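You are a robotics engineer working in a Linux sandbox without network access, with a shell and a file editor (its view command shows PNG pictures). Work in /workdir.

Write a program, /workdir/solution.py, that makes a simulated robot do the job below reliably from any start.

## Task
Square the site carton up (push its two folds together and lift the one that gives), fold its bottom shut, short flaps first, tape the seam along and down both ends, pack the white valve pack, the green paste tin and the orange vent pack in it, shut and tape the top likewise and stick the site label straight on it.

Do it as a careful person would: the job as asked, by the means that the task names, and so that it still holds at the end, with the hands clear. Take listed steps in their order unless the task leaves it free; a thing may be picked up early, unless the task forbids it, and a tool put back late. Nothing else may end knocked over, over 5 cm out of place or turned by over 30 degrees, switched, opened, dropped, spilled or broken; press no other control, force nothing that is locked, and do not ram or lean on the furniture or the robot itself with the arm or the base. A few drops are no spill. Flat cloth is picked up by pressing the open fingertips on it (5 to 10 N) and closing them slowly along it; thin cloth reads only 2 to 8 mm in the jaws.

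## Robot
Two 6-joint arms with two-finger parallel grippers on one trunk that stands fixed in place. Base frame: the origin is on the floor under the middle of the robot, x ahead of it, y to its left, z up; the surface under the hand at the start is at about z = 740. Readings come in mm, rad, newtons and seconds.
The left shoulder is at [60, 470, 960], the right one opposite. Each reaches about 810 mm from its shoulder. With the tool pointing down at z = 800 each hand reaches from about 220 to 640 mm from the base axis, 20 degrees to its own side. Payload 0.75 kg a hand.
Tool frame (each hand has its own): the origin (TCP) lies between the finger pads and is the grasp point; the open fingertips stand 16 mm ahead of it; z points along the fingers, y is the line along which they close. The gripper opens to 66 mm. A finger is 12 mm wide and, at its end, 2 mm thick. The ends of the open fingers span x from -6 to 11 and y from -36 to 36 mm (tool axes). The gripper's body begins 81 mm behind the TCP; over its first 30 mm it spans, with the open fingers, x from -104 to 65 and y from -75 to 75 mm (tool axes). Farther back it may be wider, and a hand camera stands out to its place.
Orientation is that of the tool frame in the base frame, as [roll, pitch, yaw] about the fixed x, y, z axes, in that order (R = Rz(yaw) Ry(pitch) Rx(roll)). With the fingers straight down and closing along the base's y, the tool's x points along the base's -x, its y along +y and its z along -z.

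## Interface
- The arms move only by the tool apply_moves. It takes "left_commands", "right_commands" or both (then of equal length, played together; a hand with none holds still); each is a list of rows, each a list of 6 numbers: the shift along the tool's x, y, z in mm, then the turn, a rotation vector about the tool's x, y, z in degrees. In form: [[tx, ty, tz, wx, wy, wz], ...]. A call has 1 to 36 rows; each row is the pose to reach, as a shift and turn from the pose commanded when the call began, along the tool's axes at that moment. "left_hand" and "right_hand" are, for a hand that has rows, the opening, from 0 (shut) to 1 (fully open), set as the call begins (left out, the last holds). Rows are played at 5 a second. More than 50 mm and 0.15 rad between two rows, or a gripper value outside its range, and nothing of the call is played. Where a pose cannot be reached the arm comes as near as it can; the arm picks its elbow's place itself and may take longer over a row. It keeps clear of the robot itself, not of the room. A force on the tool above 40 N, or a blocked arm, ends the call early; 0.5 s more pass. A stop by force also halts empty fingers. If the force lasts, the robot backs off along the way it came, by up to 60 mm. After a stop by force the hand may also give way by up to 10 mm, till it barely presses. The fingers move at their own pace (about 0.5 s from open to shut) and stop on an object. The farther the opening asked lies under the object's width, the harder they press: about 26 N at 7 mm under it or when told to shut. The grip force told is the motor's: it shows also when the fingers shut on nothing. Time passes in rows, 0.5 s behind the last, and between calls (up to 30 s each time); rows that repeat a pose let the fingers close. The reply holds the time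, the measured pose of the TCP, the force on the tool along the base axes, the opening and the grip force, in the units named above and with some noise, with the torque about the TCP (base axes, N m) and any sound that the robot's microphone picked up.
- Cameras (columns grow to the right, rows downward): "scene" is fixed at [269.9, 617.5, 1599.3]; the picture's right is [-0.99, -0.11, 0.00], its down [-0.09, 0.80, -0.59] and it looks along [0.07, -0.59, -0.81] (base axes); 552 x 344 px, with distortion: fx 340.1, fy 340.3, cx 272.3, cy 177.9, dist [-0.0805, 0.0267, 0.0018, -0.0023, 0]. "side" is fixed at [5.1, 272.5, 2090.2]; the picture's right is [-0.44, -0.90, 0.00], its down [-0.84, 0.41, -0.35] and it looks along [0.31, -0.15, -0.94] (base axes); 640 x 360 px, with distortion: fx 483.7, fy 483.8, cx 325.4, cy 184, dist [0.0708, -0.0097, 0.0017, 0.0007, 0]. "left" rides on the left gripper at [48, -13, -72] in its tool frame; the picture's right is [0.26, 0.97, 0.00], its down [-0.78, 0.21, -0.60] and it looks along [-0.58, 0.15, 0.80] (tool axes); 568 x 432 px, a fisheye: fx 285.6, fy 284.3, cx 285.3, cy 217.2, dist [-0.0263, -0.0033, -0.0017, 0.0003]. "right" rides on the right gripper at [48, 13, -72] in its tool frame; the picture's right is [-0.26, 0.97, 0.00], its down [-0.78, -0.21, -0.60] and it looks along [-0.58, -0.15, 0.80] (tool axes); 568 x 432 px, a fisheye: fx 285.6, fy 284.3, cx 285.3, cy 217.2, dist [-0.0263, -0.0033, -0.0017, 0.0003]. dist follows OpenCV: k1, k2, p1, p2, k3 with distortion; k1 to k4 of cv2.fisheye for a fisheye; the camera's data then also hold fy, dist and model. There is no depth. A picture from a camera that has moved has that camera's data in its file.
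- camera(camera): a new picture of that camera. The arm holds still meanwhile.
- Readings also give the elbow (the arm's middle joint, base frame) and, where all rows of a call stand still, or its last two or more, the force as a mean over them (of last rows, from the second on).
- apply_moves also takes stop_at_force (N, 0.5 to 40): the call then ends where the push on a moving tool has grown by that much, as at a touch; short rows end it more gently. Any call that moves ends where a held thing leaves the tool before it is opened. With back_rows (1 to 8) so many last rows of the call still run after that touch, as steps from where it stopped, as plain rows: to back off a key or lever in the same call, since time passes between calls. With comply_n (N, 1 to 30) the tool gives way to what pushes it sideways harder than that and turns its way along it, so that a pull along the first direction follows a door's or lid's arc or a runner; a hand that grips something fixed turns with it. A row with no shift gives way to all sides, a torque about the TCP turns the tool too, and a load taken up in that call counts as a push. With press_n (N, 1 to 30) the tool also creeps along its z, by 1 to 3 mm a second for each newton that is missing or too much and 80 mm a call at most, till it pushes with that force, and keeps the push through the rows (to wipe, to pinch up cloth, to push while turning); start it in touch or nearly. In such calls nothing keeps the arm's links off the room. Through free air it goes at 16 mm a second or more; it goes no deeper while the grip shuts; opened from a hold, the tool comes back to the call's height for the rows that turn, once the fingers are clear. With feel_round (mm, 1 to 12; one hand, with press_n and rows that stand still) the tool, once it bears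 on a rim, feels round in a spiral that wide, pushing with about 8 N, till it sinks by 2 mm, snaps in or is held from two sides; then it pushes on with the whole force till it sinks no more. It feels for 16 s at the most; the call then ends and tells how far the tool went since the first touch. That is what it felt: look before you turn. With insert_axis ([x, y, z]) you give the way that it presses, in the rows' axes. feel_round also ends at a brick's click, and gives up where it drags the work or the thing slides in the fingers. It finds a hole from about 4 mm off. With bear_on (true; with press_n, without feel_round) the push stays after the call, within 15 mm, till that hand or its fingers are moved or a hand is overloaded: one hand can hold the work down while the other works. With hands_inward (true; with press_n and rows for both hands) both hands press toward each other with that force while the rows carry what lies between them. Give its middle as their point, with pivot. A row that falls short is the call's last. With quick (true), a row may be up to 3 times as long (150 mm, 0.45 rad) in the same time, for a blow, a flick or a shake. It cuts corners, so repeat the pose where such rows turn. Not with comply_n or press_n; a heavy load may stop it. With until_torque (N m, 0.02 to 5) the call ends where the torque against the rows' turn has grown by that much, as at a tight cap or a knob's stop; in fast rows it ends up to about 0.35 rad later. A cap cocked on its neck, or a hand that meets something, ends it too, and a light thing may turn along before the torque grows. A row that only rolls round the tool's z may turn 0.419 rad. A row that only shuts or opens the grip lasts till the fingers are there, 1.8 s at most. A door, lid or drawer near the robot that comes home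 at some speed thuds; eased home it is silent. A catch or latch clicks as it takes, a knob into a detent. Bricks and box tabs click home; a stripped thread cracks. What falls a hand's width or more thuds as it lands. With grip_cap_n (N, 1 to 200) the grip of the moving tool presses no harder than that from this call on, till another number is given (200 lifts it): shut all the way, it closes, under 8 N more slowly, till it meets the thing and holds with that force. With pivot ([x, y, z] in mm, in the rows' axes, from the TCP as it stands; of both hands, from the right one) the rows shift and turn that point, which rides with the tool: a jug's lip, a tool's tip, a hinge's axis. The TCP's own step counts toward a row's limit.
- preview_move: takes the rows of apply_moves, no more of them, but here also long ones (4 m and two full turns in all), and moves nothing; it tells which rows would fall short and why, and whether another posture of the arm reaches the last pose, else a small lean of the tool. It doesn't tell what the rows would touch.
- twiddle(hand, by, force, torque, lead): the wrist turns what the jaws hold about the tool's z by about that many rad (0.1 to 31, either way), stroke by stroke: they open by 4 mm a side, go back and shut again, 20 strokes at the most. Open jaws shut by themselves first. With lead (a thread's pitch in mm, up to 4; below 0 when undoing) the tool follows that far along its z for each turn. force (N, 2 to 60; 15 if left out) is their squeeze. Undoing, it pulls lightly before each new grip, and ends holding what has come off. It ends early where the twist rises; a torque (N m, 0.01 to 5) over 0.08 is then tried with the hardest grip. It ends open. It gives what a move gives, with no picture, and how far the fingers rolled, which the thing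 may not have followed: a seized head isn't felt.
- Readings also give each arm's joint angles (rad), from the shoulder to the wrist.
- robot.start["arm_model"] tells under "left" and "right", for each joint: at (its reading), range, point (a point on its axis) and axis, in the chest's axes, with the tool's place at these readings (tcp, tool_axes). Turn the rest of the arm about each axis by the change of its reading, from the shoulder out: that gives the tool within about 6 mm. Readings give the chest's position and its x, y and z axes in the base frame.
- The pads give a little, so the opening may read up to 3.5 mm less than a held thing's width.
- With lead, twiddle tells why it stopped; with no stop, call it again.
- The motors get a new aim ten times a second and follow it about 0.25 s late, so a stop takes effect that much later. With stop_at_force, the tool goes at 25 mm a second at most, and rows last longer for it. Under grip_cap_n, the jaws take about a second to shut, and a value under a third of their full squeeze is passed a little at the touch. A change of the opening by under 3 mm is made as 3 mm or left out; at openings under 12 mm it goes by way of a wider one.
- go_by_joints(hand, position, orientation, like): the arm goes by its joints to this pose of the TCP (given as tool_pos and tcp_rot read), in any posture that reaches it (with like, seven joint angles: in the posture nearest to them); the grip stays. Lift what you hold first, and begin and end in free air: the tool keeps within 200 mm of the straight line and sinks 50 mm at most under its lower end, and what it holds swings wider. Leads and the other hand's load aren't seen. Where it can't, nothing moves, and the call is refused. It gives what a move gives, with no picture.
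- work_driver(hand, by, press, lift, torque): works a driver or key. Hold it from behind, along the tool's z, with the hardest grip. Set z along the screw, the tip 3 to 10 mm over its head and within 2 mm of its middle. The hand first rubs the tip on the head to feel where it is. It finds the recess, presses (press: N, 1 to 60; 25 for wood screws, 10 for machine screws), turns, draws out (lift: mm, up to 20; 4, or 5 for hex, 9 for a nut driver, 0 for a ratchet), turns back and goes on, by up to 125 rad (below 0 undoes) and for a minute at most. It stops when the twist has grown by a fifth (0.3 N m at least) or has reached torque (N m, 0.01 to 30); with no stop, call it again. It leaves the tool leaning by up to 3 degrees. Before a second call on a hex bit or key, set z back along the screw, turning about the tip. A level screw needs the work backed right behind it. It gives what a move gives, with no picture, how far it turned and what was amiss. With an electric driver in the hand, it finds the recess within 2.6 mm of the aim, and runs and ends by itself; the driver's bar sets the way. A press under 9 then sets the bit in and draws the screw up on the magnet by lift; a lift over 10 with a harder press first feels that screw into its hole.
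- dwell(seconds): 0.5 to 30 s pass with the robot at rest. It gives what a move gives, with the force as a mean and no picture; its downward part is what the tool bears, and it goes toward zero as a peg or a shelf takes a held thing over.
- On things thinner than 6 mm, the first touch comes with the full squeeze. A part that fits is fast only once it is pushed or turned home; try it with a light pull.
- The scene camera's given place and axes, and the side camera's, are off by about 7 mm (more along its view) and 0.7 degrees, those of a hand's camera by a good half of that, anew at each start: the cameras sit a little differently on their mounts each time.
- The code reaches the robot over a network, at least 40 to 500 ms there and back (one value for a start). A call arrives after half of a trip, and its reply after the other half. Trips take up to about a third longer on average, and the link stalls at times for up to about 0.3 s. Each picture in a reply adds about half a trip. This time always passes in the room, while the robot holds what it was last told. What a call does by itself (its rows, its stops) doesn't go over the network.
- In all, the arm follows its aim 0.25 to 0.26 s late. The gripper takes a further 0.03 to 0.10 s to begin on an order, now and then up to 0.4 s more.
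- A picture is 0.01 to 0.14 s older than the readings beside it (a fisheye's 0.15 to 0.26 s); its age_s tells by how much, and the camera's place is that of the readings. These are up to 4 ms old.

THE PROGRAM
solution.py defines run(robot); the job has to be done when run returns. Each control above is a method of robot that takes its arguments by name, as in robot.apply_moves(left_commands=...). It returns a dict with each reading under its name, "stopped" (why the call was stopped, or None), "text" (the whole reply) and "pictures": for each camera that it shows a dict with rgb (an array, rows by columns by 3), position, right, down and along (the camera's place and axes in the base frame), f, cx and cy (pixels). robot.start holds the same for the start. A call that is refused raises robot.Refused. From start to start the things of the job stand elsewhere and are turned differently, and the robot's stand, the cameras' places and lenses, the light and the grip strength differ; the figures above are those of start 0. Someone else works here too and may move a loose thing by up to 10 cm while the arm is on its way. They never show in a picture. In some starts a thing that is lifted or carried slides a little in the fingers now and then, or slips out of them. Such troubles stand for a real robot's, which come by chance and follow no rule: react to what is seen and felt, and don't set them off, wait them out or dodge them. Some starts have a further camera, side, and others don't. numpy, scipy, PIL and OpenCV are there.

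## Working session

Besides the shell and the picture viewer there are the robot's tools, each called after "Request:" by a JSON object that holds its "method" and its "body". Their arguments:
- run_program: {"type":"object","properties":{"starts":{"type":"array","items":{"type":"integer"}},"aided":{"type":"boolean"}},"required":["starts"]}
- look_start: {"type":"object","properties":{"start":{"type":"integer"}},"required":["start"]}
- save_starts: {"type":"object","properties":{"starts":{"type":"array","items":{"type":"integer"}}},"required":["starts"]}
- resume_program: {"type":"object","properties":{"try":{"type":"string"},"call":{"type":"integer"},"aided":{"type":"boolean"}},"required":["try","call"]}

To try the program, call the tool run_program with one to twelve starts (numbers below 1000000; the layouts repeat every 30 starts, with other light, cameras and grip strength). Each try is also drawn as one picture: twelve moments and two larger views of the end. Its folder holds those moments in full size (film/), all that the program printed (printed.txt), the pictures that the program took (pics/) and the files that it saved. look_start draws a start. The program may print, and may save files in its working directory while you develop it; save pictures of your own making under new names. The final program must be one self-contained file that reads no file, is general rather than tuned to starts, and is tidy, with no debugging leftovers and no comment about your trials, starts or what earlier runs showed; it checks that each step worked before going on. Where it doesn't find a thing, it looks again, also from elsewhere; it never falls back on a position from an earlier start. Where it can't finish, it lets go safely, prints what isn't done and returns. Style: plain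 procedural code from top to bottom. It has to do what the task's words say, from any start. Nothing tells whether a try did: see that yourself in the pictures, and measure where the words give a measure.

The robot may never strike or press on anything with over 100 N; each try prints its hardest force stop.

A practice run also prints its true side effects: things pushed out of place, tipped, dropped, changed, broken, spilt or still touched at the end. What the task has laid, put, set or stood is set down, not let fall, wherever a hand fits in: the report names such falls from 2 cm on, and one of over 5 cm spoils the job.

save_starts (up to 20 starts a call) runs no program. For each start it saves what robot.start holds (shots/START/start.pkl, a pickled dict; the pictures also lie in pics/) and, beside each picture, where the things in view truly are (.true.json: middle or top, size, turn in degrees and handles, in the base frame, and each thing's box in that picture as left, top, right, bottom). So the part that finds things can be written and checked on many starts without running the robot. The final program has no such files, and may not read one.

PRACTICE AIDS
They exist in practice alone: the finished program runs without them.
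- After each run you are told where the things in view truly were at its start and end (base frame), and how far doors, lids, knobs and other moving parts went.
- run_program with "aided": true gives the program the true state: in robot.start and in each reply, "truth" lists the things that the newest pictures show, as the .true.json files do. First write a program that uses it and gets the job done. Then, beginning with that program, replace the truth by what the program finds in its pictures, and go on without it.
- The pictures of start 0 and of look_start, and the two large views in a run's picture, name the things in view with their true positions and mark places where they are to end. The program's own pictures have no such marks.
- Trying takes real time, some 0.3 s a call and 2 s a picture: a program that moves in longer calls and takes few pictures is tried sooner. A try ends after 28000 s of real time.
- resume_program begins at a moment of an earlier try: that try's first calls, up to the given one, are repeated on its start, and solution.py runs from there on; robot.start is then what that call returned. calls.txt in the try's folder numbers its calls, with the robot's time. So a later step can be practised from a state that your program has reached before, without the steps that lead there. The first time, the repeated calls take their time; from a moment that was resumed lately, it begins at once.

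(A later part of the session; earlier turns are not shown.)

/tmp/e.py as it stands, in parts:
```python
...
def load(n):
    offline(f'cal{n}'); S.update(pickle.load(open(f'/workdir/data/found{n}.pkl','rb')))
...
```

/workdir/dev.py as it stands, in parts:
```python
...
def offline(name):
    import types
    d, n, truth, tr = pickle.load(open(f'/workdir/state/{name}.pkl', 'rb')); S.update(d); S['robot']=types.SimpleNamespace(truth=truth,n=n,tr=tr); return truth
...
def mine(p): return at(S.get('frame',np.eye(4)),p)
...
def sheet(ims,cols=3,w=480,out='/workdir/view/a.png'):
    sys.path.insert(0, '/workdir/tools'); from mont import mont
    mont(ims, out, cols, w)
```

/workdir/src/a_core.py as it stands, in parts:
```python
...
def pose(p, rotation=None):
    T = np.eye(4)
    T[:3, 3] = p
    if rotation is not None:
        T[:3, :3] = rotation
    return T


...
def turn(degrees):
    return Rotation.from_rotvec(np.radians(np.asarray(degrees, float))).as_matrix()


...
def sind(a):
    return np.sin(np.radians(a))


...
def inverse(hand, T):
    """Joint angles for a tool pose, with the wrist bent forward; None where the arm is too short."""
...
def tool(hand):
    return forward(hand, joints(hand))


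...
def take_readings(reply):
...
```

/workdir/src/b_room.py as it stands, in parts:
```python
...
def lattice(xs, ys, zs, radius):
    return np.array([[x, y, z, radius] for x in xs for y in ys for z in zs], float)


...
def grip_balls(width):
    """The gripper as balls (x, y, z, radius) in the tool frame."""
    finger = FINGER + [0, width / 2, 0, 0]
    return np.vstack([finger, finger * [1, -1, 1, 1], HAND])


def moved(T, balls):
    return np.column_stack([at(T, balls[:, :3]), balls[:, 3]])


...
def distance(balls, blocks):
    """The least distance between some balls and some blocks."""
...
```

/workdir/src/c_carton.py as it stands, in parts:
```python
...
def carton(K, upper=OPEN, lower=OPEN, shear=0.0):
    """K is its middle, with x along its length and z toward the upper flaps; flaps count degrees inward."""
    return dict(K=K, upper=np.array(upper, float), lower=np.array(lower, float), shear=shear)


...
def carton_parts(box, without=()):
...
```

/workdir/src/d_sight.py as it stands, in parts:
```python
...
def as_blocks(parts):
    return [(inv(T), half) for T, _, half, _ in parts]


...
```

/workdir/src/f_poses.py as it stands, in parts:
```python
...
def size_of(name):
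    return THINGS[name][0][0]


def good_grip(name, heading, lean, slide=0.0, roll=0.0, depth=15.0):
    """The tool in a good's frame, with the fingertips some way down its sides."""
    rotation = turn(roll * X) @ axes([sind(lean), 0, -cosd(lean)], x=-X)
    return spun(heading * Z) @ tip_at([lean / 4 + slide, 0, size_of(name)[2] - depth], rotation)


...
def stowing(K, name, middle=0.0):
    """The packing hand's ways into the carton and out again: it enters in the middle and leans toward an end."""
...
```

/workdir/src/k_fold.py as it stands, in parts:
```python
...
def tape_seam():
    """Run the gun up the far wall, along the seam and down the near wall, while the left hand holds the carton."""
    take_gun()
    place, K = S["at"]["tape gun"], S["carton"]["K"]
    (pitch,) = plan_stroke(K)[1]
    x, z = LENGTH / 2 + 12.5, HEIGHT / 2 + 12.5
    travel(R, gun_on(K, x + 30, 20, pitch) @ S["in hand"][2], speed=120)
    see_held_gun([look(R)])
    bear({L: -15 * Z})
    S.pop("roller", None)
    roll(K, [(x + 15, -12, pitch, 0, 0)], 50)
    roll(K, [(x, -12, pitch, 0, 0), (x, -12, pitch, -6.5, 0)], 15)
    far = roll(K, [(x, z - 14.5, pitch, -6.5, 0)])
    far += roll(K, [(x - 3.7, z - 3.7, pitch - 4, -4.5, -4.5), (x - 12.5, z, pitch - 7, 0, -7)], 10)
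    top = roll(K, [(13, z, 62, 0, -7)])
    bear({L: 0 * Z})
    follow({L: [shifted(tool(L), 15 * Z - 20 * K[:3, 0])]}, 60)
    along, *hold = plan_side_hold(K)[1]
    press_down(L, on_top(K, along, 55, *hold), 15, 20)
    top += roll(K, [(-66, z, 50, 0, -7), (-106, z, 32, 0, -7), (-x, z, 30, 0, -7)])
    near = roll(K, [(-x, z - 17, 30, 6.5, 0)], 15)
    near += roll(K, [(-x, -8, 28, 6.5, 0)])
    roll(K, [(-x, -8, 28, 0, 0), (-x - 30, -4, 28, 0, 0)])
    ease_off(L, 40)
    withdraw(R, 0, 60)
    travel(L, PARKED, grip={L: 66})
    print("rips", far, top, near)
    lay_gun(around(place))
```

```bash
cd /workdir && cut -c1-200 runs/061_start4/log.txt | grep -v "fold_short:2\|fold_back_flap:4[23]\|stick_label:" | head -120
```

```text
 430 == 7 pack the valve pack t=808
 436 place_carton share 0.93 K [ 397. -128.  792.] -113 err [ 0.9 -1.3  0.7] [0.  0.1 0.1] upper [-2.  1.  3. -0.] true [0. 1. 0. 0.] shear -0/-0
 451 place_carton share 0.82 K [ 455. -276.  791.] -55 err [0.  0.8 1.4] [ 0.   0.  -0.1] upper [1. 2. 1. 1.] true [0. 1. 0. 1.] shear -0/-0
 457 pack valve pack True [559. 268.] 90 err [-0.6 -0.1] 0.7
 460 take_good valve pack True [558. 268.] 91 err [0.2 0.4] -0.0
 479 pack valve pack True [379. 101.] 65 err [-0.8 -0.2] 0.6
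 482 take_good valve pack True [379. 100.] 65 err [-1.  -0.1] 0.9
 492    pack:46 R lag[0. 0. 0.] F[ 6.  1. -5.] w47.4 K[0. 1. 1.][-0. -0. -0.] up[0. 1. 0. 1.] sh-0
 494    pack:46 R lag[0. 0. 0.] F[ 0.  1. -8.] w47.4 K[0. 1. 1.][-0. -0. -0.] up[0. 1. 0. 1.] sh-0
 496    pack:46 R lag[0. 0. 0.] F[ 9.  4. -2.] w47.4 K[-0.  1.  1.][ 0.  0. -0.] up[0. 1. 0. 1.] sh-0
 498    pack:48 R lag[0. 0. 0.] F[1. 0. 1.] w47.4 K[0. 1. 1.][ 0.  0. -0.] up[0. 1. 0. 1.] sh-0
 500    pack:49 R lag[0. 0. 0.] F[-6. -4.  0.] w47.4 K[0. 1. 1.][ 0.  0. -0.] up[0. 1. 0. 1.] sh-0
 502    pack:50 R lag[0. 0. 0.] F[-2. -2.  9.] w47.4 K[-0.  1.  1.][-0. -0. -0.] up[nan  1.  0.  1.] sh-0
 503   [ ["right hand out of reach, approached as far as the arm can: row 1 (row 1: the arm can't take that pose from this posture; short by 0.0 mm and 0.052 rad"] pack/release ]
 505    pack:53 R lag[0. 0. 0.] F[ 1. -0. -6.] w65.5 K[-0.  1.  1.][0. 0. 0.] up[0. 1. 0. 1.] sh-0
 506 CHECKPOINT s4_8 061_start4 506
 506 == 8 pack the paste tin t=961
 512 place_carton share 0.84 K [ 455. -275.  790.] -55 err [-0.   0.4  2.5] [0.1 0.  0.2] upper [1. 1. 1. 1.] true [0. 1. 0. 1.] shear 0/-0
 518 pack paste tin True [320. 220.] 0 err [-1.7 -0.3] 26.5
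 521 take_good paste tin True [319. 221.] 0 err [-0.8 -0.9] 26.5
 538 pack paste tin True [298. 159.] 0 err [-1.1 -0.2] 26.5
 542 take_good paste tin True [299. 162.] 0 err [-1.7 -2.8] 26.5
 550    pack:46 R lag[0. 0. 0.] F[-7. -3. -3.] w51.1 K[-0.  0.  2.][-0. -0.  0.] up[0. 1. 0. 1.] sh-0
 552    pack:48 R lag[0. 0. 0.] F[2. 1. 3.] w51.1 K[-0.  0.  3.][-0. -0.  0.] up[nan  1.  0.  1.] sh-0
 554    pack:49 R lag[0. 0. 0.] F[2. 0. 1.] w51.1 K[-0.  0.  3.][-0. -0.  0.] up[nan  1.  0.  1.] sh-0
 556    pack:49 R lag[0. 0. 0.] F[-7. -3. -0.] w51.1 K[-0.  0.  3.][0. 0. 0.] up[ 0.  1. nan  1.] sh-0
 558    pack:49 R lag[0. 0. 0.] F[-3. -1.  0.] w51.1 K[-0.  0.  3.][0. 0. 0.] up[ 0.  1. nan  1.] sh-0
 560    pack:50 R lag[0. 0. 0.] F[-2.  1. 10.] w51.1 K[-0.  0.  3.][0. 0. 0.] up[ 0. -1. nan  1.] sh-0
 561   [ ["right hand out of reach, approached as far as the arm can: row 1 (row 1: the arm can't take that pose from this posture; short by 0.0 mm and 0.052 rad"] pack/release ]
 563    pack:53 R lag[0. 0. 0.] F[ 0. -0. -6.] w65.9 K[-0.  0.  2.][-0. -0.  0.] up[0. 2. 0. 1.] sh-0
 564 CHECKPOINT s4_9 061_start4 564
 564 == 9 pack the vent pack t=1068
 570 place_carton share 0.85 K [ 455. -275.  790.] -55 err [-0.3  0.4  2.9] [0.  0.  0.1] upper [0. 1. 1. 1.] true [0. 2. 0. 1.] shear -0/-0
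 576 pack vent pack True [404. 262.] 17 err [-1.5 -0. ] -0.2
 579 take_good vent pack True [403. 263.] 16 err [-0.4 -0.4] 0.1
 595 pack vent pack True [318. 140.] 67 err [-1.   0.2] -0.2
 599 take_good vent pack True [319. 140.] 67 err [-1.3 -0.5] -0.1
 606    pack:46 R lag[0. 0. 0.] F[-7. -3. -3.] w41.4 K[-0.  0.  3.][-0. -0.  0.] up[0. 2. 0. 1.] sh-0
 608    pack:46 R lag[0. 0. 0.] F[-6. -4. -1.] w41.4 K[-0.  0.  3.][-0. -0.  0.] up[0. 2. 0. 1.] sh-0
 610    pack:48 R lag[0. 0. 0.] F[-2. -1.  2.] w41.4 K[-0.  0.  3.][-0. -0.  0.] up[nan  2.  0.  1.] sh-0
 612    pack:50 R lag[0. 0. 0.] F[-2. -3. 11.] w41.1 K[-0.  1.  3.][0. 0. 0.] up[ 0.  2. nan  1.] sh-0
 615    pack:53 R lag[0. 0. 0.] F[-0. -0. -5.] w59.2 K[-4.  5.  3.][-0. -0.  0.] up[0. 2. 0. 1.] sh-0
 616 CHECKPOINT s4_10 061_start4 616
 616 == 10 fold its top shut t=1167
 622 place_carton share 0.85 K [ 452. -270.  790.] -54 err [-0.2  0.2  2.9] [ 0.   0.  -0.2] upper [0. 2. 1. 1.] true [0. 2. 0. 1.] shear -0/-0
 638 place_carton share 0.91 K [ 431. -162.  790.] -45 err [-0.4 -0.2  2.6] [-0.   0.   0.1] upper [0. 2. 1. 1.] true [0. 1. 0. 1.] shear -0/-0
 655    fold_short:31 R lag[0. 0. 0.] F[2. 0. 6.] w33.7 K[ 0. -0.  3.][-0. -0. -0.] up[ nan   1. 125.   1.] sh-0
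 657    fold_short:32 R lag[0. 0. 0.] F[ 2.  3. -3.] w34.0 K[-3.  3.  3.][-0.  0. -0.] up[ 0.  1. 76.  1.] sh-0
 664 fold_short share 0.89 K [ 429. -159.  790.] -45 err [-0.5 -0.1  2.2] [0.  0.  0.2] upper [ 0.  2. 64.  1.] true [ 0.  1. 66.  1.] shear 0/-0
 667    fold_short:30 R lag[0. 0. 0.] F[0. 0. 4.] w34.0 K[-1. -0.  2.][0. 0. 0.] up[ 0.  1. 67.  1.] sh-0
 669    fold_short:31 R lag[0. 0. 0.] F[ 1. -1.  6.] w33.7 K[-1. -0.  2.][0. 0. 0.] up[  0.   1. 127.   1.] sh-0
 671    fold_short:32 R lag[0. 0. 0.] F[-0. -0. -6.] w34.0 K[-1. -0.  2.][0. 0. 0.] up[ 0.  1. 76.  1.] sh-0
 678 fold_short share 0.91 K [ 429. -159.  790.] -45 err [-0.3 -0.2  2.1] [-0.   0.   0.2] upper [ 1.  2. 68.  1.] true [ 0.  1. 70.  1.] shear 0/-0
 694    fold_short:31 R lag[0. 0. 0.] F[-5. -3.  4.] w33.7 K[-1.  1.  2.][-0.  0.  0.] up[130.   1.  70.   1.] sh-0
 696    fold_short:32 R lag[0. 0. 0.] F[-0. -1. -5.] w34.0 K[-1.  0.  2.][-0.  0.  0.] up[74.  1. 70.  1.] sh-0
 703 fold_short share 0.88 K [ 428. -159.  791.] -45 err [-0.3 -0.2  1.8] [-0.   0.   0.3] upper [67.  2. 68.  1.] true [68.  1. 70.  1.] shear 0/-0
 715    fold_back_flap:45 L lag[0. 0. 0.] F[  6. -10.  -2.] w2.6 K[-0.  1.  2.][-0.  0.  0.] up[68. -0. 70.  1.] sh-0
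 718    fold_back_flap:47 R lag[0. 0. 0.] F[-7. -7. -1.] w65.9 K[-0.  1.  2.][-0.  0.  0.] up[68. -0. 70.  1.] sh-0
 720    fold_back_flap:48 R lag[0. 0. 0.] F[0. 1. 4.] w55.1 K[0. 1. 2.][-0.  0.  0.] up[92. -0. 93.  1.] sh-0
 722    fold_back_flap:49 L lag[0. 0. 0.] F[-3. 12.  2.] w3.0 K[2. 0. 2.][ 0. -0.  1.] up[93. 32. 94.  1.] sh-0
 725    fold_back_flap:51 R lag[0. 0. 0.] F[ 0.  1. -5.] w45.1 K[ 2. -0.  2.][ 0. -0.  0.] up[84. 32. 85.  1.] sh-0
 727    fold_back_flap:52 L lag[0. 0. 0.] F[-2. 11.  4.] w3.0 K[ 1. -1.  2.][ 0. -0.  1.] up[88. 60. 88.  1.] sh-0
 732 fold_back_flap share 0.85 K [ 429. -160.  790.] -45 err [-0.2  0.3  2.2] [ 0.1 -0.1  0.4] upper [88. 62. 86.  2.] true [88. 61. 88.  1.] shear 0/-0
 735    fold_front_flap:68 R lag[0. 0. 0.] F[2. 1. 3.] w65.9 K[-0.  0.  2.][ 0. -0.  0.] up[88. 61. 88.  1.] sh-0
 737    fold_front_flap:69 R lag[ 1.8 -0.5  6.5] F[-7. -6.  7.] w65.9 K[5. 4. 2.][ 0. -0.  2.] up[88. 62. 88. 60.] sh-0
 741    fold_front_flap:72 R lag[ 3.1  1.6 11.7] F[ 1.  1. 17.] w65.5 K[6. 5. 2.][0. 0. 2.] up[89. 72. 89. 79.] sh-0
 743    fold_front_flap:73 R lag[3.4 1.7 8.6] F[ 3.  2. 17.] w64.8 K[6. 5. 2.][0. 0. 2.] up[89. 77. 89. 82.] sh-0
 748 fold_front_flap share 0.84 K [ 436. -156.  791.] -43 err [-0.3  0.5  1.7] [ 0.  -0.   0.4] upper [90. 89. 90. 84.] true [89. 78. 89. 83.] shear 0/-0
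 759 fold_front_flap share 0.96 K [ 435. -156.  792.] -43 err [-0.   0.5  0.9] [-0.   0.   0.2] upper [90. 89. 90. 88.] true [90. 90. 90. 90.] shear 0/-0
 759 CHECKPOINT s4_11 061_start4 759
 759 == 11 tape the top t=1389
 762 take_gun tape gun True [ 440. -595.] 4 err [ 0.2 -1.1] 0.1
 765 take_gun tape gun True [ 441. -596.] 4 err [-0.5 -0.7] 0.0
 775 held gun True off grip [-3.5  0.1  0.4 -0.3 -7.3 -0.6] roller err [-4.1 -0.   5.6]
 778    roll:121 R lag[1.4 0.5 1.6] F[ 1. -0. -1.] w21.8 K[-0.  1.  1.][-0.  0.  0.] up[90. 90. 90. 90.] sh-0 roller[137.5   1.   -4.4] pitch 93 yaw -0 rips 0
 780    roll:121 R lag[ 2.  -2.1 -2.9] F[14.  2. -4.] w21.8 K[-0.  1.  1.][-0.  0.  0.] up[90. 90. 90. 90.] sh-0 roller[125.4  -5.9  -9.4] pitch 93 yaw -1 rips 0
 782    roll:121 R lag[0.9 1.6 0.5] F[-5. -6. -6.] w22.9 K[-0.  1.  1.][-0.  0.  0.] up[90. 90. 90. 90.] sh-0 roller[125.    0.8  -7.7] pitch 92 yaw -0 rips 1
 783   [ ['heard: snap, rip, rip'] tape_seam/roll ]
 784    roll:121 R lag[ 0.   2.  -4.7] F[ 7. -2. -8.] w23.3 K[-0.  1.  1.][-0.  0.  0.] up[90. 90. 90. 90.] sh-0 roller[123.5  -6.4  52.8] pitch 92 yaw -1 rips 2
 786    roll:121 R lag[-4.7 10.1 -4.9] F[ 8.  2. -2.] w22.9 K[-0.  1.  1.][-0.  0.  0.] up[90. 90. 90. 90.] sh-0 roller[117.2  -0.1  59.6] pitch 86 yaw -1 rips 1
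 788    roll:121 R lag[ 1.3 -2.8 -9.5] F[12.  4. -2.] w21.8 K[-0.  1.  1.][-0.  0.  0.] up[90. 90. 90. 90.] sh-0 roller[116.   -8.   58.7] pitch 85 yaw -2 rips 1
 791    roll:121 R lag[ 0.9 -1.5 -3.2] F[-0. -2.  2.] w21.8 K[-0.  1.  1.][-0.  0.  0.] up[90. 90. 90. 90.] sh-0 roller[12.2 -4.9 64.5] pitch 62 yaw -1 rips 5
 799    roll:121 R lag[ 0.7 -2.6 -2.3] F[-1. -9. -1.] w21.8 K[-0.  1.  1.][-0.  0.  0.] up[90. 90. 90. 90.] sh-0 roller[-68.2  -5.4  63.6] pitch 51 yaw -1 rips 4
 801    roll:121 R lag[ 2.7 -2.6  0.1] F[  2. -12.   1.] w22.2 K[-0.  1.  1.][-0.  0.  0.] up[90. 90. 90. 90.] sh-0 roller[-106.2   -2.2   64.5] pitch 33 yaw -0 rips 6
 803    roll:121 R lag[-2.2 -2.4 -8.2] F[  2. -12.  -4.] w21.8 K[-0.  1.  1.][-0.  0.  0.] up[90. 90. 90. 90.] sh-0 roller[-149.    -6.4   35.5] pitch 39 yaw -1 rips 6
 805    roll:121 R lag[ 8.7 -5.6  0.9] F[-2. -2. -2.] w22.6 K[-0.  1.  1.][-0.  0.  0.] up[90. 90. 90. 90.] sh-0 roller[-126.3   -1.5   36.6] pitch 34 yaw -1 rips 1
 807    roll:121 R lag[10.  -6.8 -0.4] F[-2. -9. -2.] w22.6 K[-0.  1.  1.][-0.  0.  0.] up[90. 90. 90. 90.] sh-0 roller[-127.5   -0.7  -21.6] pitch 33 yaw -1 rips 2
 809    roll:121 R lag[ 1.2 -2.6 -4.4] F[-1. 12. -8.] w22.6 K[-0.  1.  1.][-0.  0.  0.] up[90. 90. 90. 90.] sh-0 roller[-137.6   -2.4  -27.8] pitch 34 yaw -0 rips 0
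 811    roll:121 R lag[-0.1 -1.6  2.6] F[  2. -12.  -1.] w22.6 K[-0.  1.  1.][-0.  0.  0.] up[90. 90. 90. 90.] sh-0 roller[-172.9   -2.8  -19.7] pitch 35 yaw -1 rips 0
 815 rips 3 11 3
 816   [ ['heard: snap'] lay_gun/travel ]
 820 held gun True off grip [-7.7 -0.1  0.5 -0.1 -7.5  1. ] roller err [-3.7 -6.2  6.2]
 825 CHECKPOINT s4_12 061_start4 825
 825 == 12 stick the label on t=1542
 831 place_carton share 0.89 K [ 435. -156.  791.] -43 err [0.1 0.1 1.3] [ 0.  -0.   0.3] upper [84. 84. 82. 80.] true [90. 90. 90. 90.] shear 0/-0
 834 stick_label feeder True [529. 146.] -1 err [0.1 0.4] 0.6
 931 CHECKPOINT s4_13 061_start4 931
 931 == 13 put the tape gun back t=1693
 934 take_gun tape gun True [ 437. -597.] 4 err [ 0.5 -1.4] -0.1
 937 take_gun tape gun True [ 438. -597.] 4 err [-0.3 -1. ] -0.1
 946 held gun True off grip [-5.4  0.3 -0.6 -0.5 -6.7 -1.4] roller err [-5.1 -7.8  4.8]
 951 CHECKPOINT s4_14 061_start4 951
 951 == 14 clear the hands t=1730
 953 CHECKPOINT s4_15 061_start4 953
 953 END t=1737
```

View /workdir/runs/061_start4/film.png

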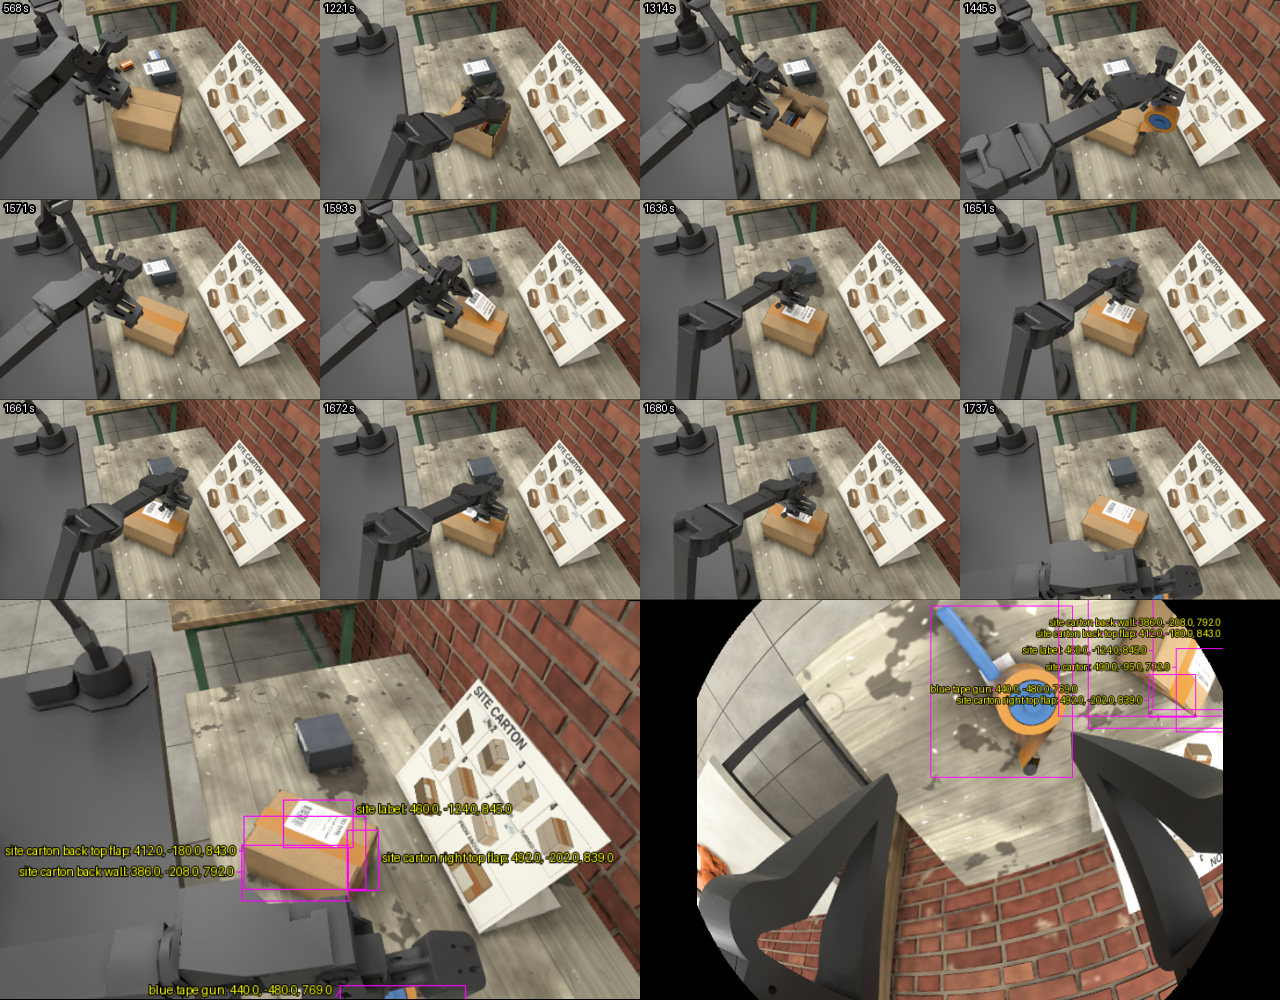

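```bash
cd /workdir; for t in 058 059 060 061; do python - <<E
import glob,os
f=[x for x in glob.glob('runs/${t}_start4/replies/*.pkl') if not os.path.islink(x)]; t=sorted(os.path.getmtime(x) for x in f); print('$t',len(f),round(t[-1]-t[0]))
E
done; ls -la --time-style=full-iso runs/061_start4 | head -30 | cut -c24-120; tail -5 runs/061_start4/calls.txt; grep "stick_label:" runs/061_start4/log.txt | cut -c1-120 | head -12
```

```text
058 90 139
059 211 478
060 112 280
061 523 1261

nt    4096 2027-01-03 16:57:43.480889096 +0000 .
nt    4096 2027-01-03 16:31:01.456821525 +0000 ..
nt   21057 1970-01-01 00:00:00.000000000 +0000 calls.txt
nt    4096 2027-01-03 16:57:43.440889094 +0000 film
nt 1661739 1970-01-01 00:00:00.000000000 +0000 film.png
nt 2774708 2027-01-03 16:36:10.550820592 +0000 fit436.pkl
nt 2774715 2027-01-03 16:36:43.990101999 +0000 fit451.pkl
nt 2774434 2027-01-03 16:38:44.584372185 +0000 fit512.pkl
nt 2774198 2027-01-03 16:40:36.543417534 +0000 fit570.pkl
nt 2773755 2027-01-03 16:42:23.856241750 +0000 fit622.pkl
nt 2773750 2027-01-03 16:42:57.640424175 +0000 fit638.pkl
nt 2773860 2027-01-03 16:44:00.212901820 +0000 fit664.pkl
nt 2773856 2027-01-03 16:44:23.294791929 +0000 fit678.pkl
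nt 2773858 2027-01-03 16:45:16.560253138 +0000 fit703.pkl
nt 2773858 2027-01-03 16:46:32.780073574 +0000 fit732.pkl
nt 2773872 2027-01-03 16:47:15.268842295 +0000 fit748.pkl
nt 2773869 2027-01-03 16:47:52.223689367 +0000 fit759.pkl
nt 2773868 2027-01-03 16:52:55.181550319 +0000 fit831.pkl
nt   16087 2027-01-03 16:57:07.598648422 +0000 log.txt
nt   12288 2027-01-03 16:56:52.257162669 +0000 pics
nt       0 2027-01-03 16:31:01.799815486 +0000 printed.txt
nt   20480 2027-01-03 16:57:07.595046849 +0000 replies
nt     186 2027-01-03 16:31:01.462347055 +0000 solution.py
nt   27557 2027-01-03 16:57:07.596992771 +0000 trace.txt
949 1726.0 s apply_moves
950 1728.1 s apply_moves
951 1729.9 s apply_moves
952 1730.9 s apply_moves
953 1736.6 s apply_moves
 838    stick_label:65 L lag[0. 0. 0.] F[-4.  4.  2.] w24.4 K[0. 0. 1.][0. 0. 0.] up[90. 90. 90. 90.] sh-0
 840    stick_label:65 L lag[0. 0. 0.] F[-4.  4.  4.] w24.4 K[0. 0. 1.][0. 0. 0.] up[90. 90. 90. 90.] sh-0
 842    stick_label:65 L lag[0. 0. 0.] F[-1.  0. -2.] w24.4 K[0. 0. 1.][0. 0. 0.] up[90. 90. 90. 90.] sh-0
 844    stick_label:66 L lag[0. 0. 0.] F[-4.  4.  4.] w24.4 K[0. 0. 1.][0. 0. 0.] up[90. 90. 90. 90.] sh-0
 846    stick_label:67 L lag[0. 0. 0.] F[-4.  4.  3.] w24.4 K[0. 0. 1.][0. 0. 0.] up[90. 90. 90. 90.] sh-0
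 849    stick_label:69 L lag[0. 0. 0.] F[ 2. -4. -5.] w0.4 K[0. 0. 1.][0. 0. 0.] up[90. 90. 90. 90.] sh-0
 853    stick_label:72 L lag[0. 0. 0.] F[2. 0. 2.] w0.4 K[0. 0. 1.][ 0. -0.  0.] up[90. 90. 90. 90.] sh-0
 855    stick_label:73 L lag[0. 0. 0.] F[ 1. -3.  4.] w0.4 K[-0.  1.  1.][ 0. -0.  0.] up[90. 90. 90. 90.] sh-0
 861    stick_label:81 L lag[0. 0. 0.] F[ 6. -8. -1.] w5.5 K[-0.  1.  1.][ 0. -0.  0.] up[90. 90. 90. 90.] sh-0
 863    stick_label:82 L lag[0. 0. 0.] F[ 4. -8. -6.] w6.3 K[-0.  1.  1.][ 0. -0.  0.] up[90. 90. 90. 90.] sh-0
 869    stick_label:86 R lag[0. 0. 0.] F[ 8.  7. -1.] w0.0 K[-0.  1.  1.][ 0. -0.  0.] up[90. 90. 90. 90.] sh-0
 871    stick_label:87 R lag[-1.   1.1  3.3] F[1. 1. 3.] w0.0 K[-0.  1.  1.][ 0. -0.  0.] up[90. 90. 90. 90.] sh-0
```

```bash
cd /workdir && cat > /tmp/q.py <<'E'
import sys; sys.path.insert(0,'/workdir')
from dev import *
ims=[]
def raw(tr,n,crop=None):
    k,r=pickle.load(open(f'runs/{tr}/replies/{n}.pkl','rb'))
    for name,p in r['pictures'].items(): 
        im=p['rgb'][:,:,::-1].copy(); ims.append(cv2.rotate(im,cv2.ROTATE_180) if name!='scene' else im[crop])
raw('061_start4',619); raw('061_start4',622); raw('061_start4',828); raw('061_start4',831)
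sheet(ims,4,480)
for n in (502,505,560,563,612,615):
    k,r=pickle.load(open(f'runs/061_start4/replies/{n}.pkl','rb'))
    offline('s4_8'); K=S['carton']['K']
    print(n,[(t['name'][:9],at(inv(K),mine(t['centre'])).round().tolist(),t['tilt']) for t in r['truth'] if 'pack' in t['name'] or 'tin' in t['name']])
for n in (501,559,611):
    k,r=pickle.load(open(f'runs/061_start4/replies/{n}.pkl','rb')); print(np.degrees(r['right_joint angles']))
E
python /tmp/q.py
```

```text
502 [('white val', [-49.0, 16.0, -1.0], 21), ('green pas', [-484.0, 175.0, -33.0], 0), ('orange ve', [-470.0, 268.0, -35.0], 0)]
505 [('white val', [-50.0, 17.0, -25.0], 0), ('green pas', [-484.0, 175.0, -33.0], 0), ('orange ve', [-470.0, 268.0, -35.0], 0)]
560 [('white val', [-50.0, 17.0, -25.0], 0), ('green pas', [48.0, 32.0, -5.0], 21), ('orange ve', [-470.0, 268.0, -35.0], 0)]
563 [('white val', [-50.0, 17.0, -25.0], 0), ('green pas', [51.0, 35.0, -26.0], 0), ('orange ve', [-470.0, 268.0, -35.0], 0)]
612 [('white val', [-50.0, 17.0, -25.0], 0), ('green pas', [56.0, 36.0, -26.0], 0), ('orange ve', [3.0, 29.0, -19.0], 2)]
615 [('white val', [-59.0, 16.0, -25.0], 0), ('green pas', [70.0, 37.0, -26.0], 0), ('orange ve', [3.0, 31.0, -31.0], 0)]
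[ 22.4  28.3   0.  110.6  56.1  29.5 -57. ]
[ 29.4  27.4   0.  112.4 -59.3  17.5  43.5]
[ 25.5  27.9   0.  111.6  16.6  13.6 -25.3]
```

View /workdir/view/a.png

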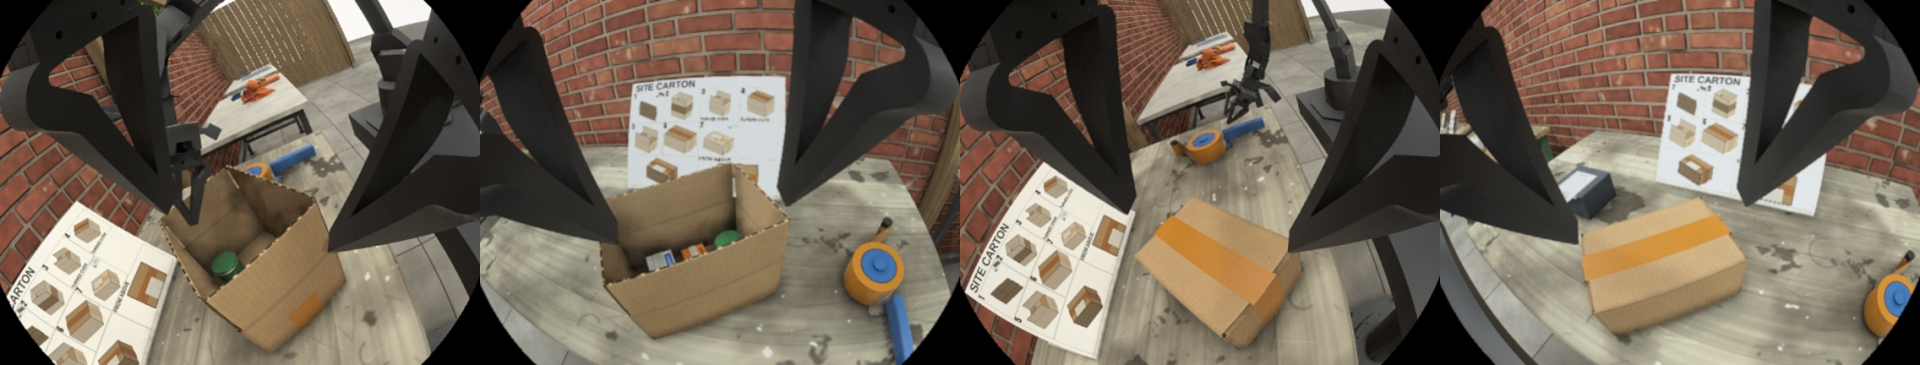

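```bash
cd /workdir && cat > /tmp/q.py <<'E'
import sys; sys.path.insert(0,'/workdir')
from dev import *
offline('s4_8'); box=S['carton']; K=box['K']=pose([455,-275.5,792.75],box['K'][:3,:3])
names=[f'{s} {p}' for s in SIDES for p in('wall','flap','low')]
for n,name in ((501,'valve pack'),(559,'paste tin'),(611,'vent pack')):
    k,r=pickle.load(open(f'runs/061_start4/replies/{n}.pkl','rb')); take_readings(r); T=tool(R); goal=stowing(K,name)[0][-1]
    print(name,'off',gap(goal,T),'tip in K',at(inv(K)@T,TIP))
    for W in (T,goal):
        balls=moved(W,grip_balls(size_of(name)[1])); out=[]
        for nm,b in zip(names,as_blocks(carton_parts(box))):
            d=[distance(balls[i:i+1],[b]) for i in range(len(balls))]; i=int(np.argmin(d))
            if d[i]<8: out.append((nm,round(d[i]),grip_balls(size_of(name)[1])[i,:3].round().tolist()))
        print('   ',out)
    print('   goal q',np.degrees(inverse(R,goal)))
E
python /tmp/q.py
```

```text
valve pack off [ 3.9  0.3  5.8  0.5 -1.9  0.9] tip in K [-49.4  37.8  -3.5]
    [('back flap', 1, [-84.0, -11.0, -107.0]), ('front flap', 2, [0.0, 0.0, -165.0])]
    [('back flap', -6, [-103.0, -11.0, -107.0]), ('front flap', 0, [0.0, 0.0, -165.0])]
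   goal q [ 21.7  28.8 111.   55.7  31.3 -55.3]
paste tin off [ 1.4  5.3  6.3  1.8 -0.8 -1.1] tip in K [48.3 38.6 -4. ]
    [('back flap', 0, [-84.0, 11.0, -107.0]), ('front flap', 3, [0.0, 0.0, -165.0])]
    [('back flap', -7, [-103.0, 11.0, -107.0]), ('front flap', 0, [0.0, 0.0, -165.0])]
   goal q [ 28.1  27.9 113.  -58.7  19.4  40.7]
vent pack off [ 4.8 -0.6  4.3  0.7 -1.1 -0.3] tip in K [  3.3  38.  -18.3]
    [('back flap', 1, [-84.0, 11.0, -107.0]), ('front flap', 1, [0.0, 0.0, -165.0])]
    [('back flap', -4, [-103.0, 11.0, -107.0]), ('front flap', -1, [0.0, 0.0, -165.0])]
   goal q [ 24.9  28.  112.2  16.1  15.9 -25. ]
```

```bash
cd /workdir && cat > /tmp/q.py <<'E'
import sys; sys.path.insert(0,'/workdir')
from dev import *
K=np.eye(4); box=carton(K,lower=SHUT); bl=as_blocks(carton_parts(box)); names=[f'{s} {p}' for s in SIDES for p in('wall','flap','low')]
def hand(name,grip,x,y,rise,tilt):
    foot=[x+(99+size_of(name)[2]/2)*sind(tilt),y-grip[0,3],8-HEIGHT/2+rise+size_of(name)[1]/2*abs(sind(tilt))]
    return pose(foot,turn(-tilt*Y)@turn(90*Z))@grip
fine=np.vstack([grip_balls(52),lattice(np.arange(-103,-45,4),[-11,0,11],[-107],11),lattice([0],[0],np.arange(-205,-124,5),38)])
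for name,slide in(('paste tin',-3),('vent pack',3)):
 for tilt in ((19,) if name=='paste tin' else (0,)):
  for lean in (25,28,31):
    for y in (22,30,38):
        grip=good_grip(name,0,lean,slide,0,12); out=[]
        for rise in (8,4,0):
            b=moved(hand(name,grip,26*(tilt>0),y,rise,tilt),fine)
            out.append([round(distance(b,[bl[names.index(n)]])) for n in('back flap','front flap','far flap','far wall')])
        print(name,tilt,lean,y,out)
E
python /tmp/q.py
```

```text
paste tin 19 25 22 [[2, -3, 11, 22], [-2, -5, 11, 22], [-5, -6, 11, 21]]
paste tin 19 25 30 [[-2, 4, 11, 22], [-5, 2, 11, 22], [-9, 1, 11, 21]]
paste tin 19 25 38 [[-5, 11, 11, 22], [-8, 10, 11, 22], [-11, 8, 11, 21]]
paste tin 19 28 22 [[7, -11, 10, 21], [5, -13, 10, 21], [3, -15, 10, 20]]
paste tin 19 28 30 [[3, -4, 10, 21], [0, -6, 10, 21], [-4, -8, 10, 20]]
paste tin 19 28 38 [[0, 3, 10, 21], [-4, 1, 10, 21], [-7, -1, 10, 20]]
paste tin 19 31 22 [[14, -19, 9, 20], [12, -22, 9, 20], [10, -24, 9, 19]]
paste tin 19 31 30 [[8, -13, 9, 20], [5, -15, 9, 20], [3, -17, 9, 19]]
paste tin 19 31 38 [[4, -6, 9, 20], [1, -8, 9, 20], [-3, -10, 9, 19]]
vent pack 0 25 22 [[2, -4, 35, 41], [-1, -6, 35, 39], [-4, -8, 35, 38]]
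vent pack 0 25 30 [[-1, 3, 35, 41], [-4, 1, 35, 39], [-8, 0, 35, 38]]
vent pack 0 25 38 [[-4, 10, 35, 41], [-8, 9, 35, 39], [-11, 7, 35, 38]]
vent pack 0 28 22 [[8, -13, 35, 40], [5, -14, 35, 38], [3, -16, 35, 37]]
vent pack 0 28 30 [[4, -5, 35, 40], [0, -7, 35, 38], [-3, -9, 35, 37]]
vent pack 0 28 38 [[0, 2, 35, 40], [-3, 0, 35, 38], [-7, -2, 35, 37]]
vent pack 0 31 22 [[15, -21, 35, 39], [12, -23, 35, 37], [10, -25, 35, 36]]
vent pack 0 31 30 [[9, -14, 35, 39], [6, -16, 35, 37], [3, -18, 35, 36]]
vent pack 0 31 38 [[5, -7, 35, 39], [2, -9, 35, 37], [-2, -11, 35, 36]]
```

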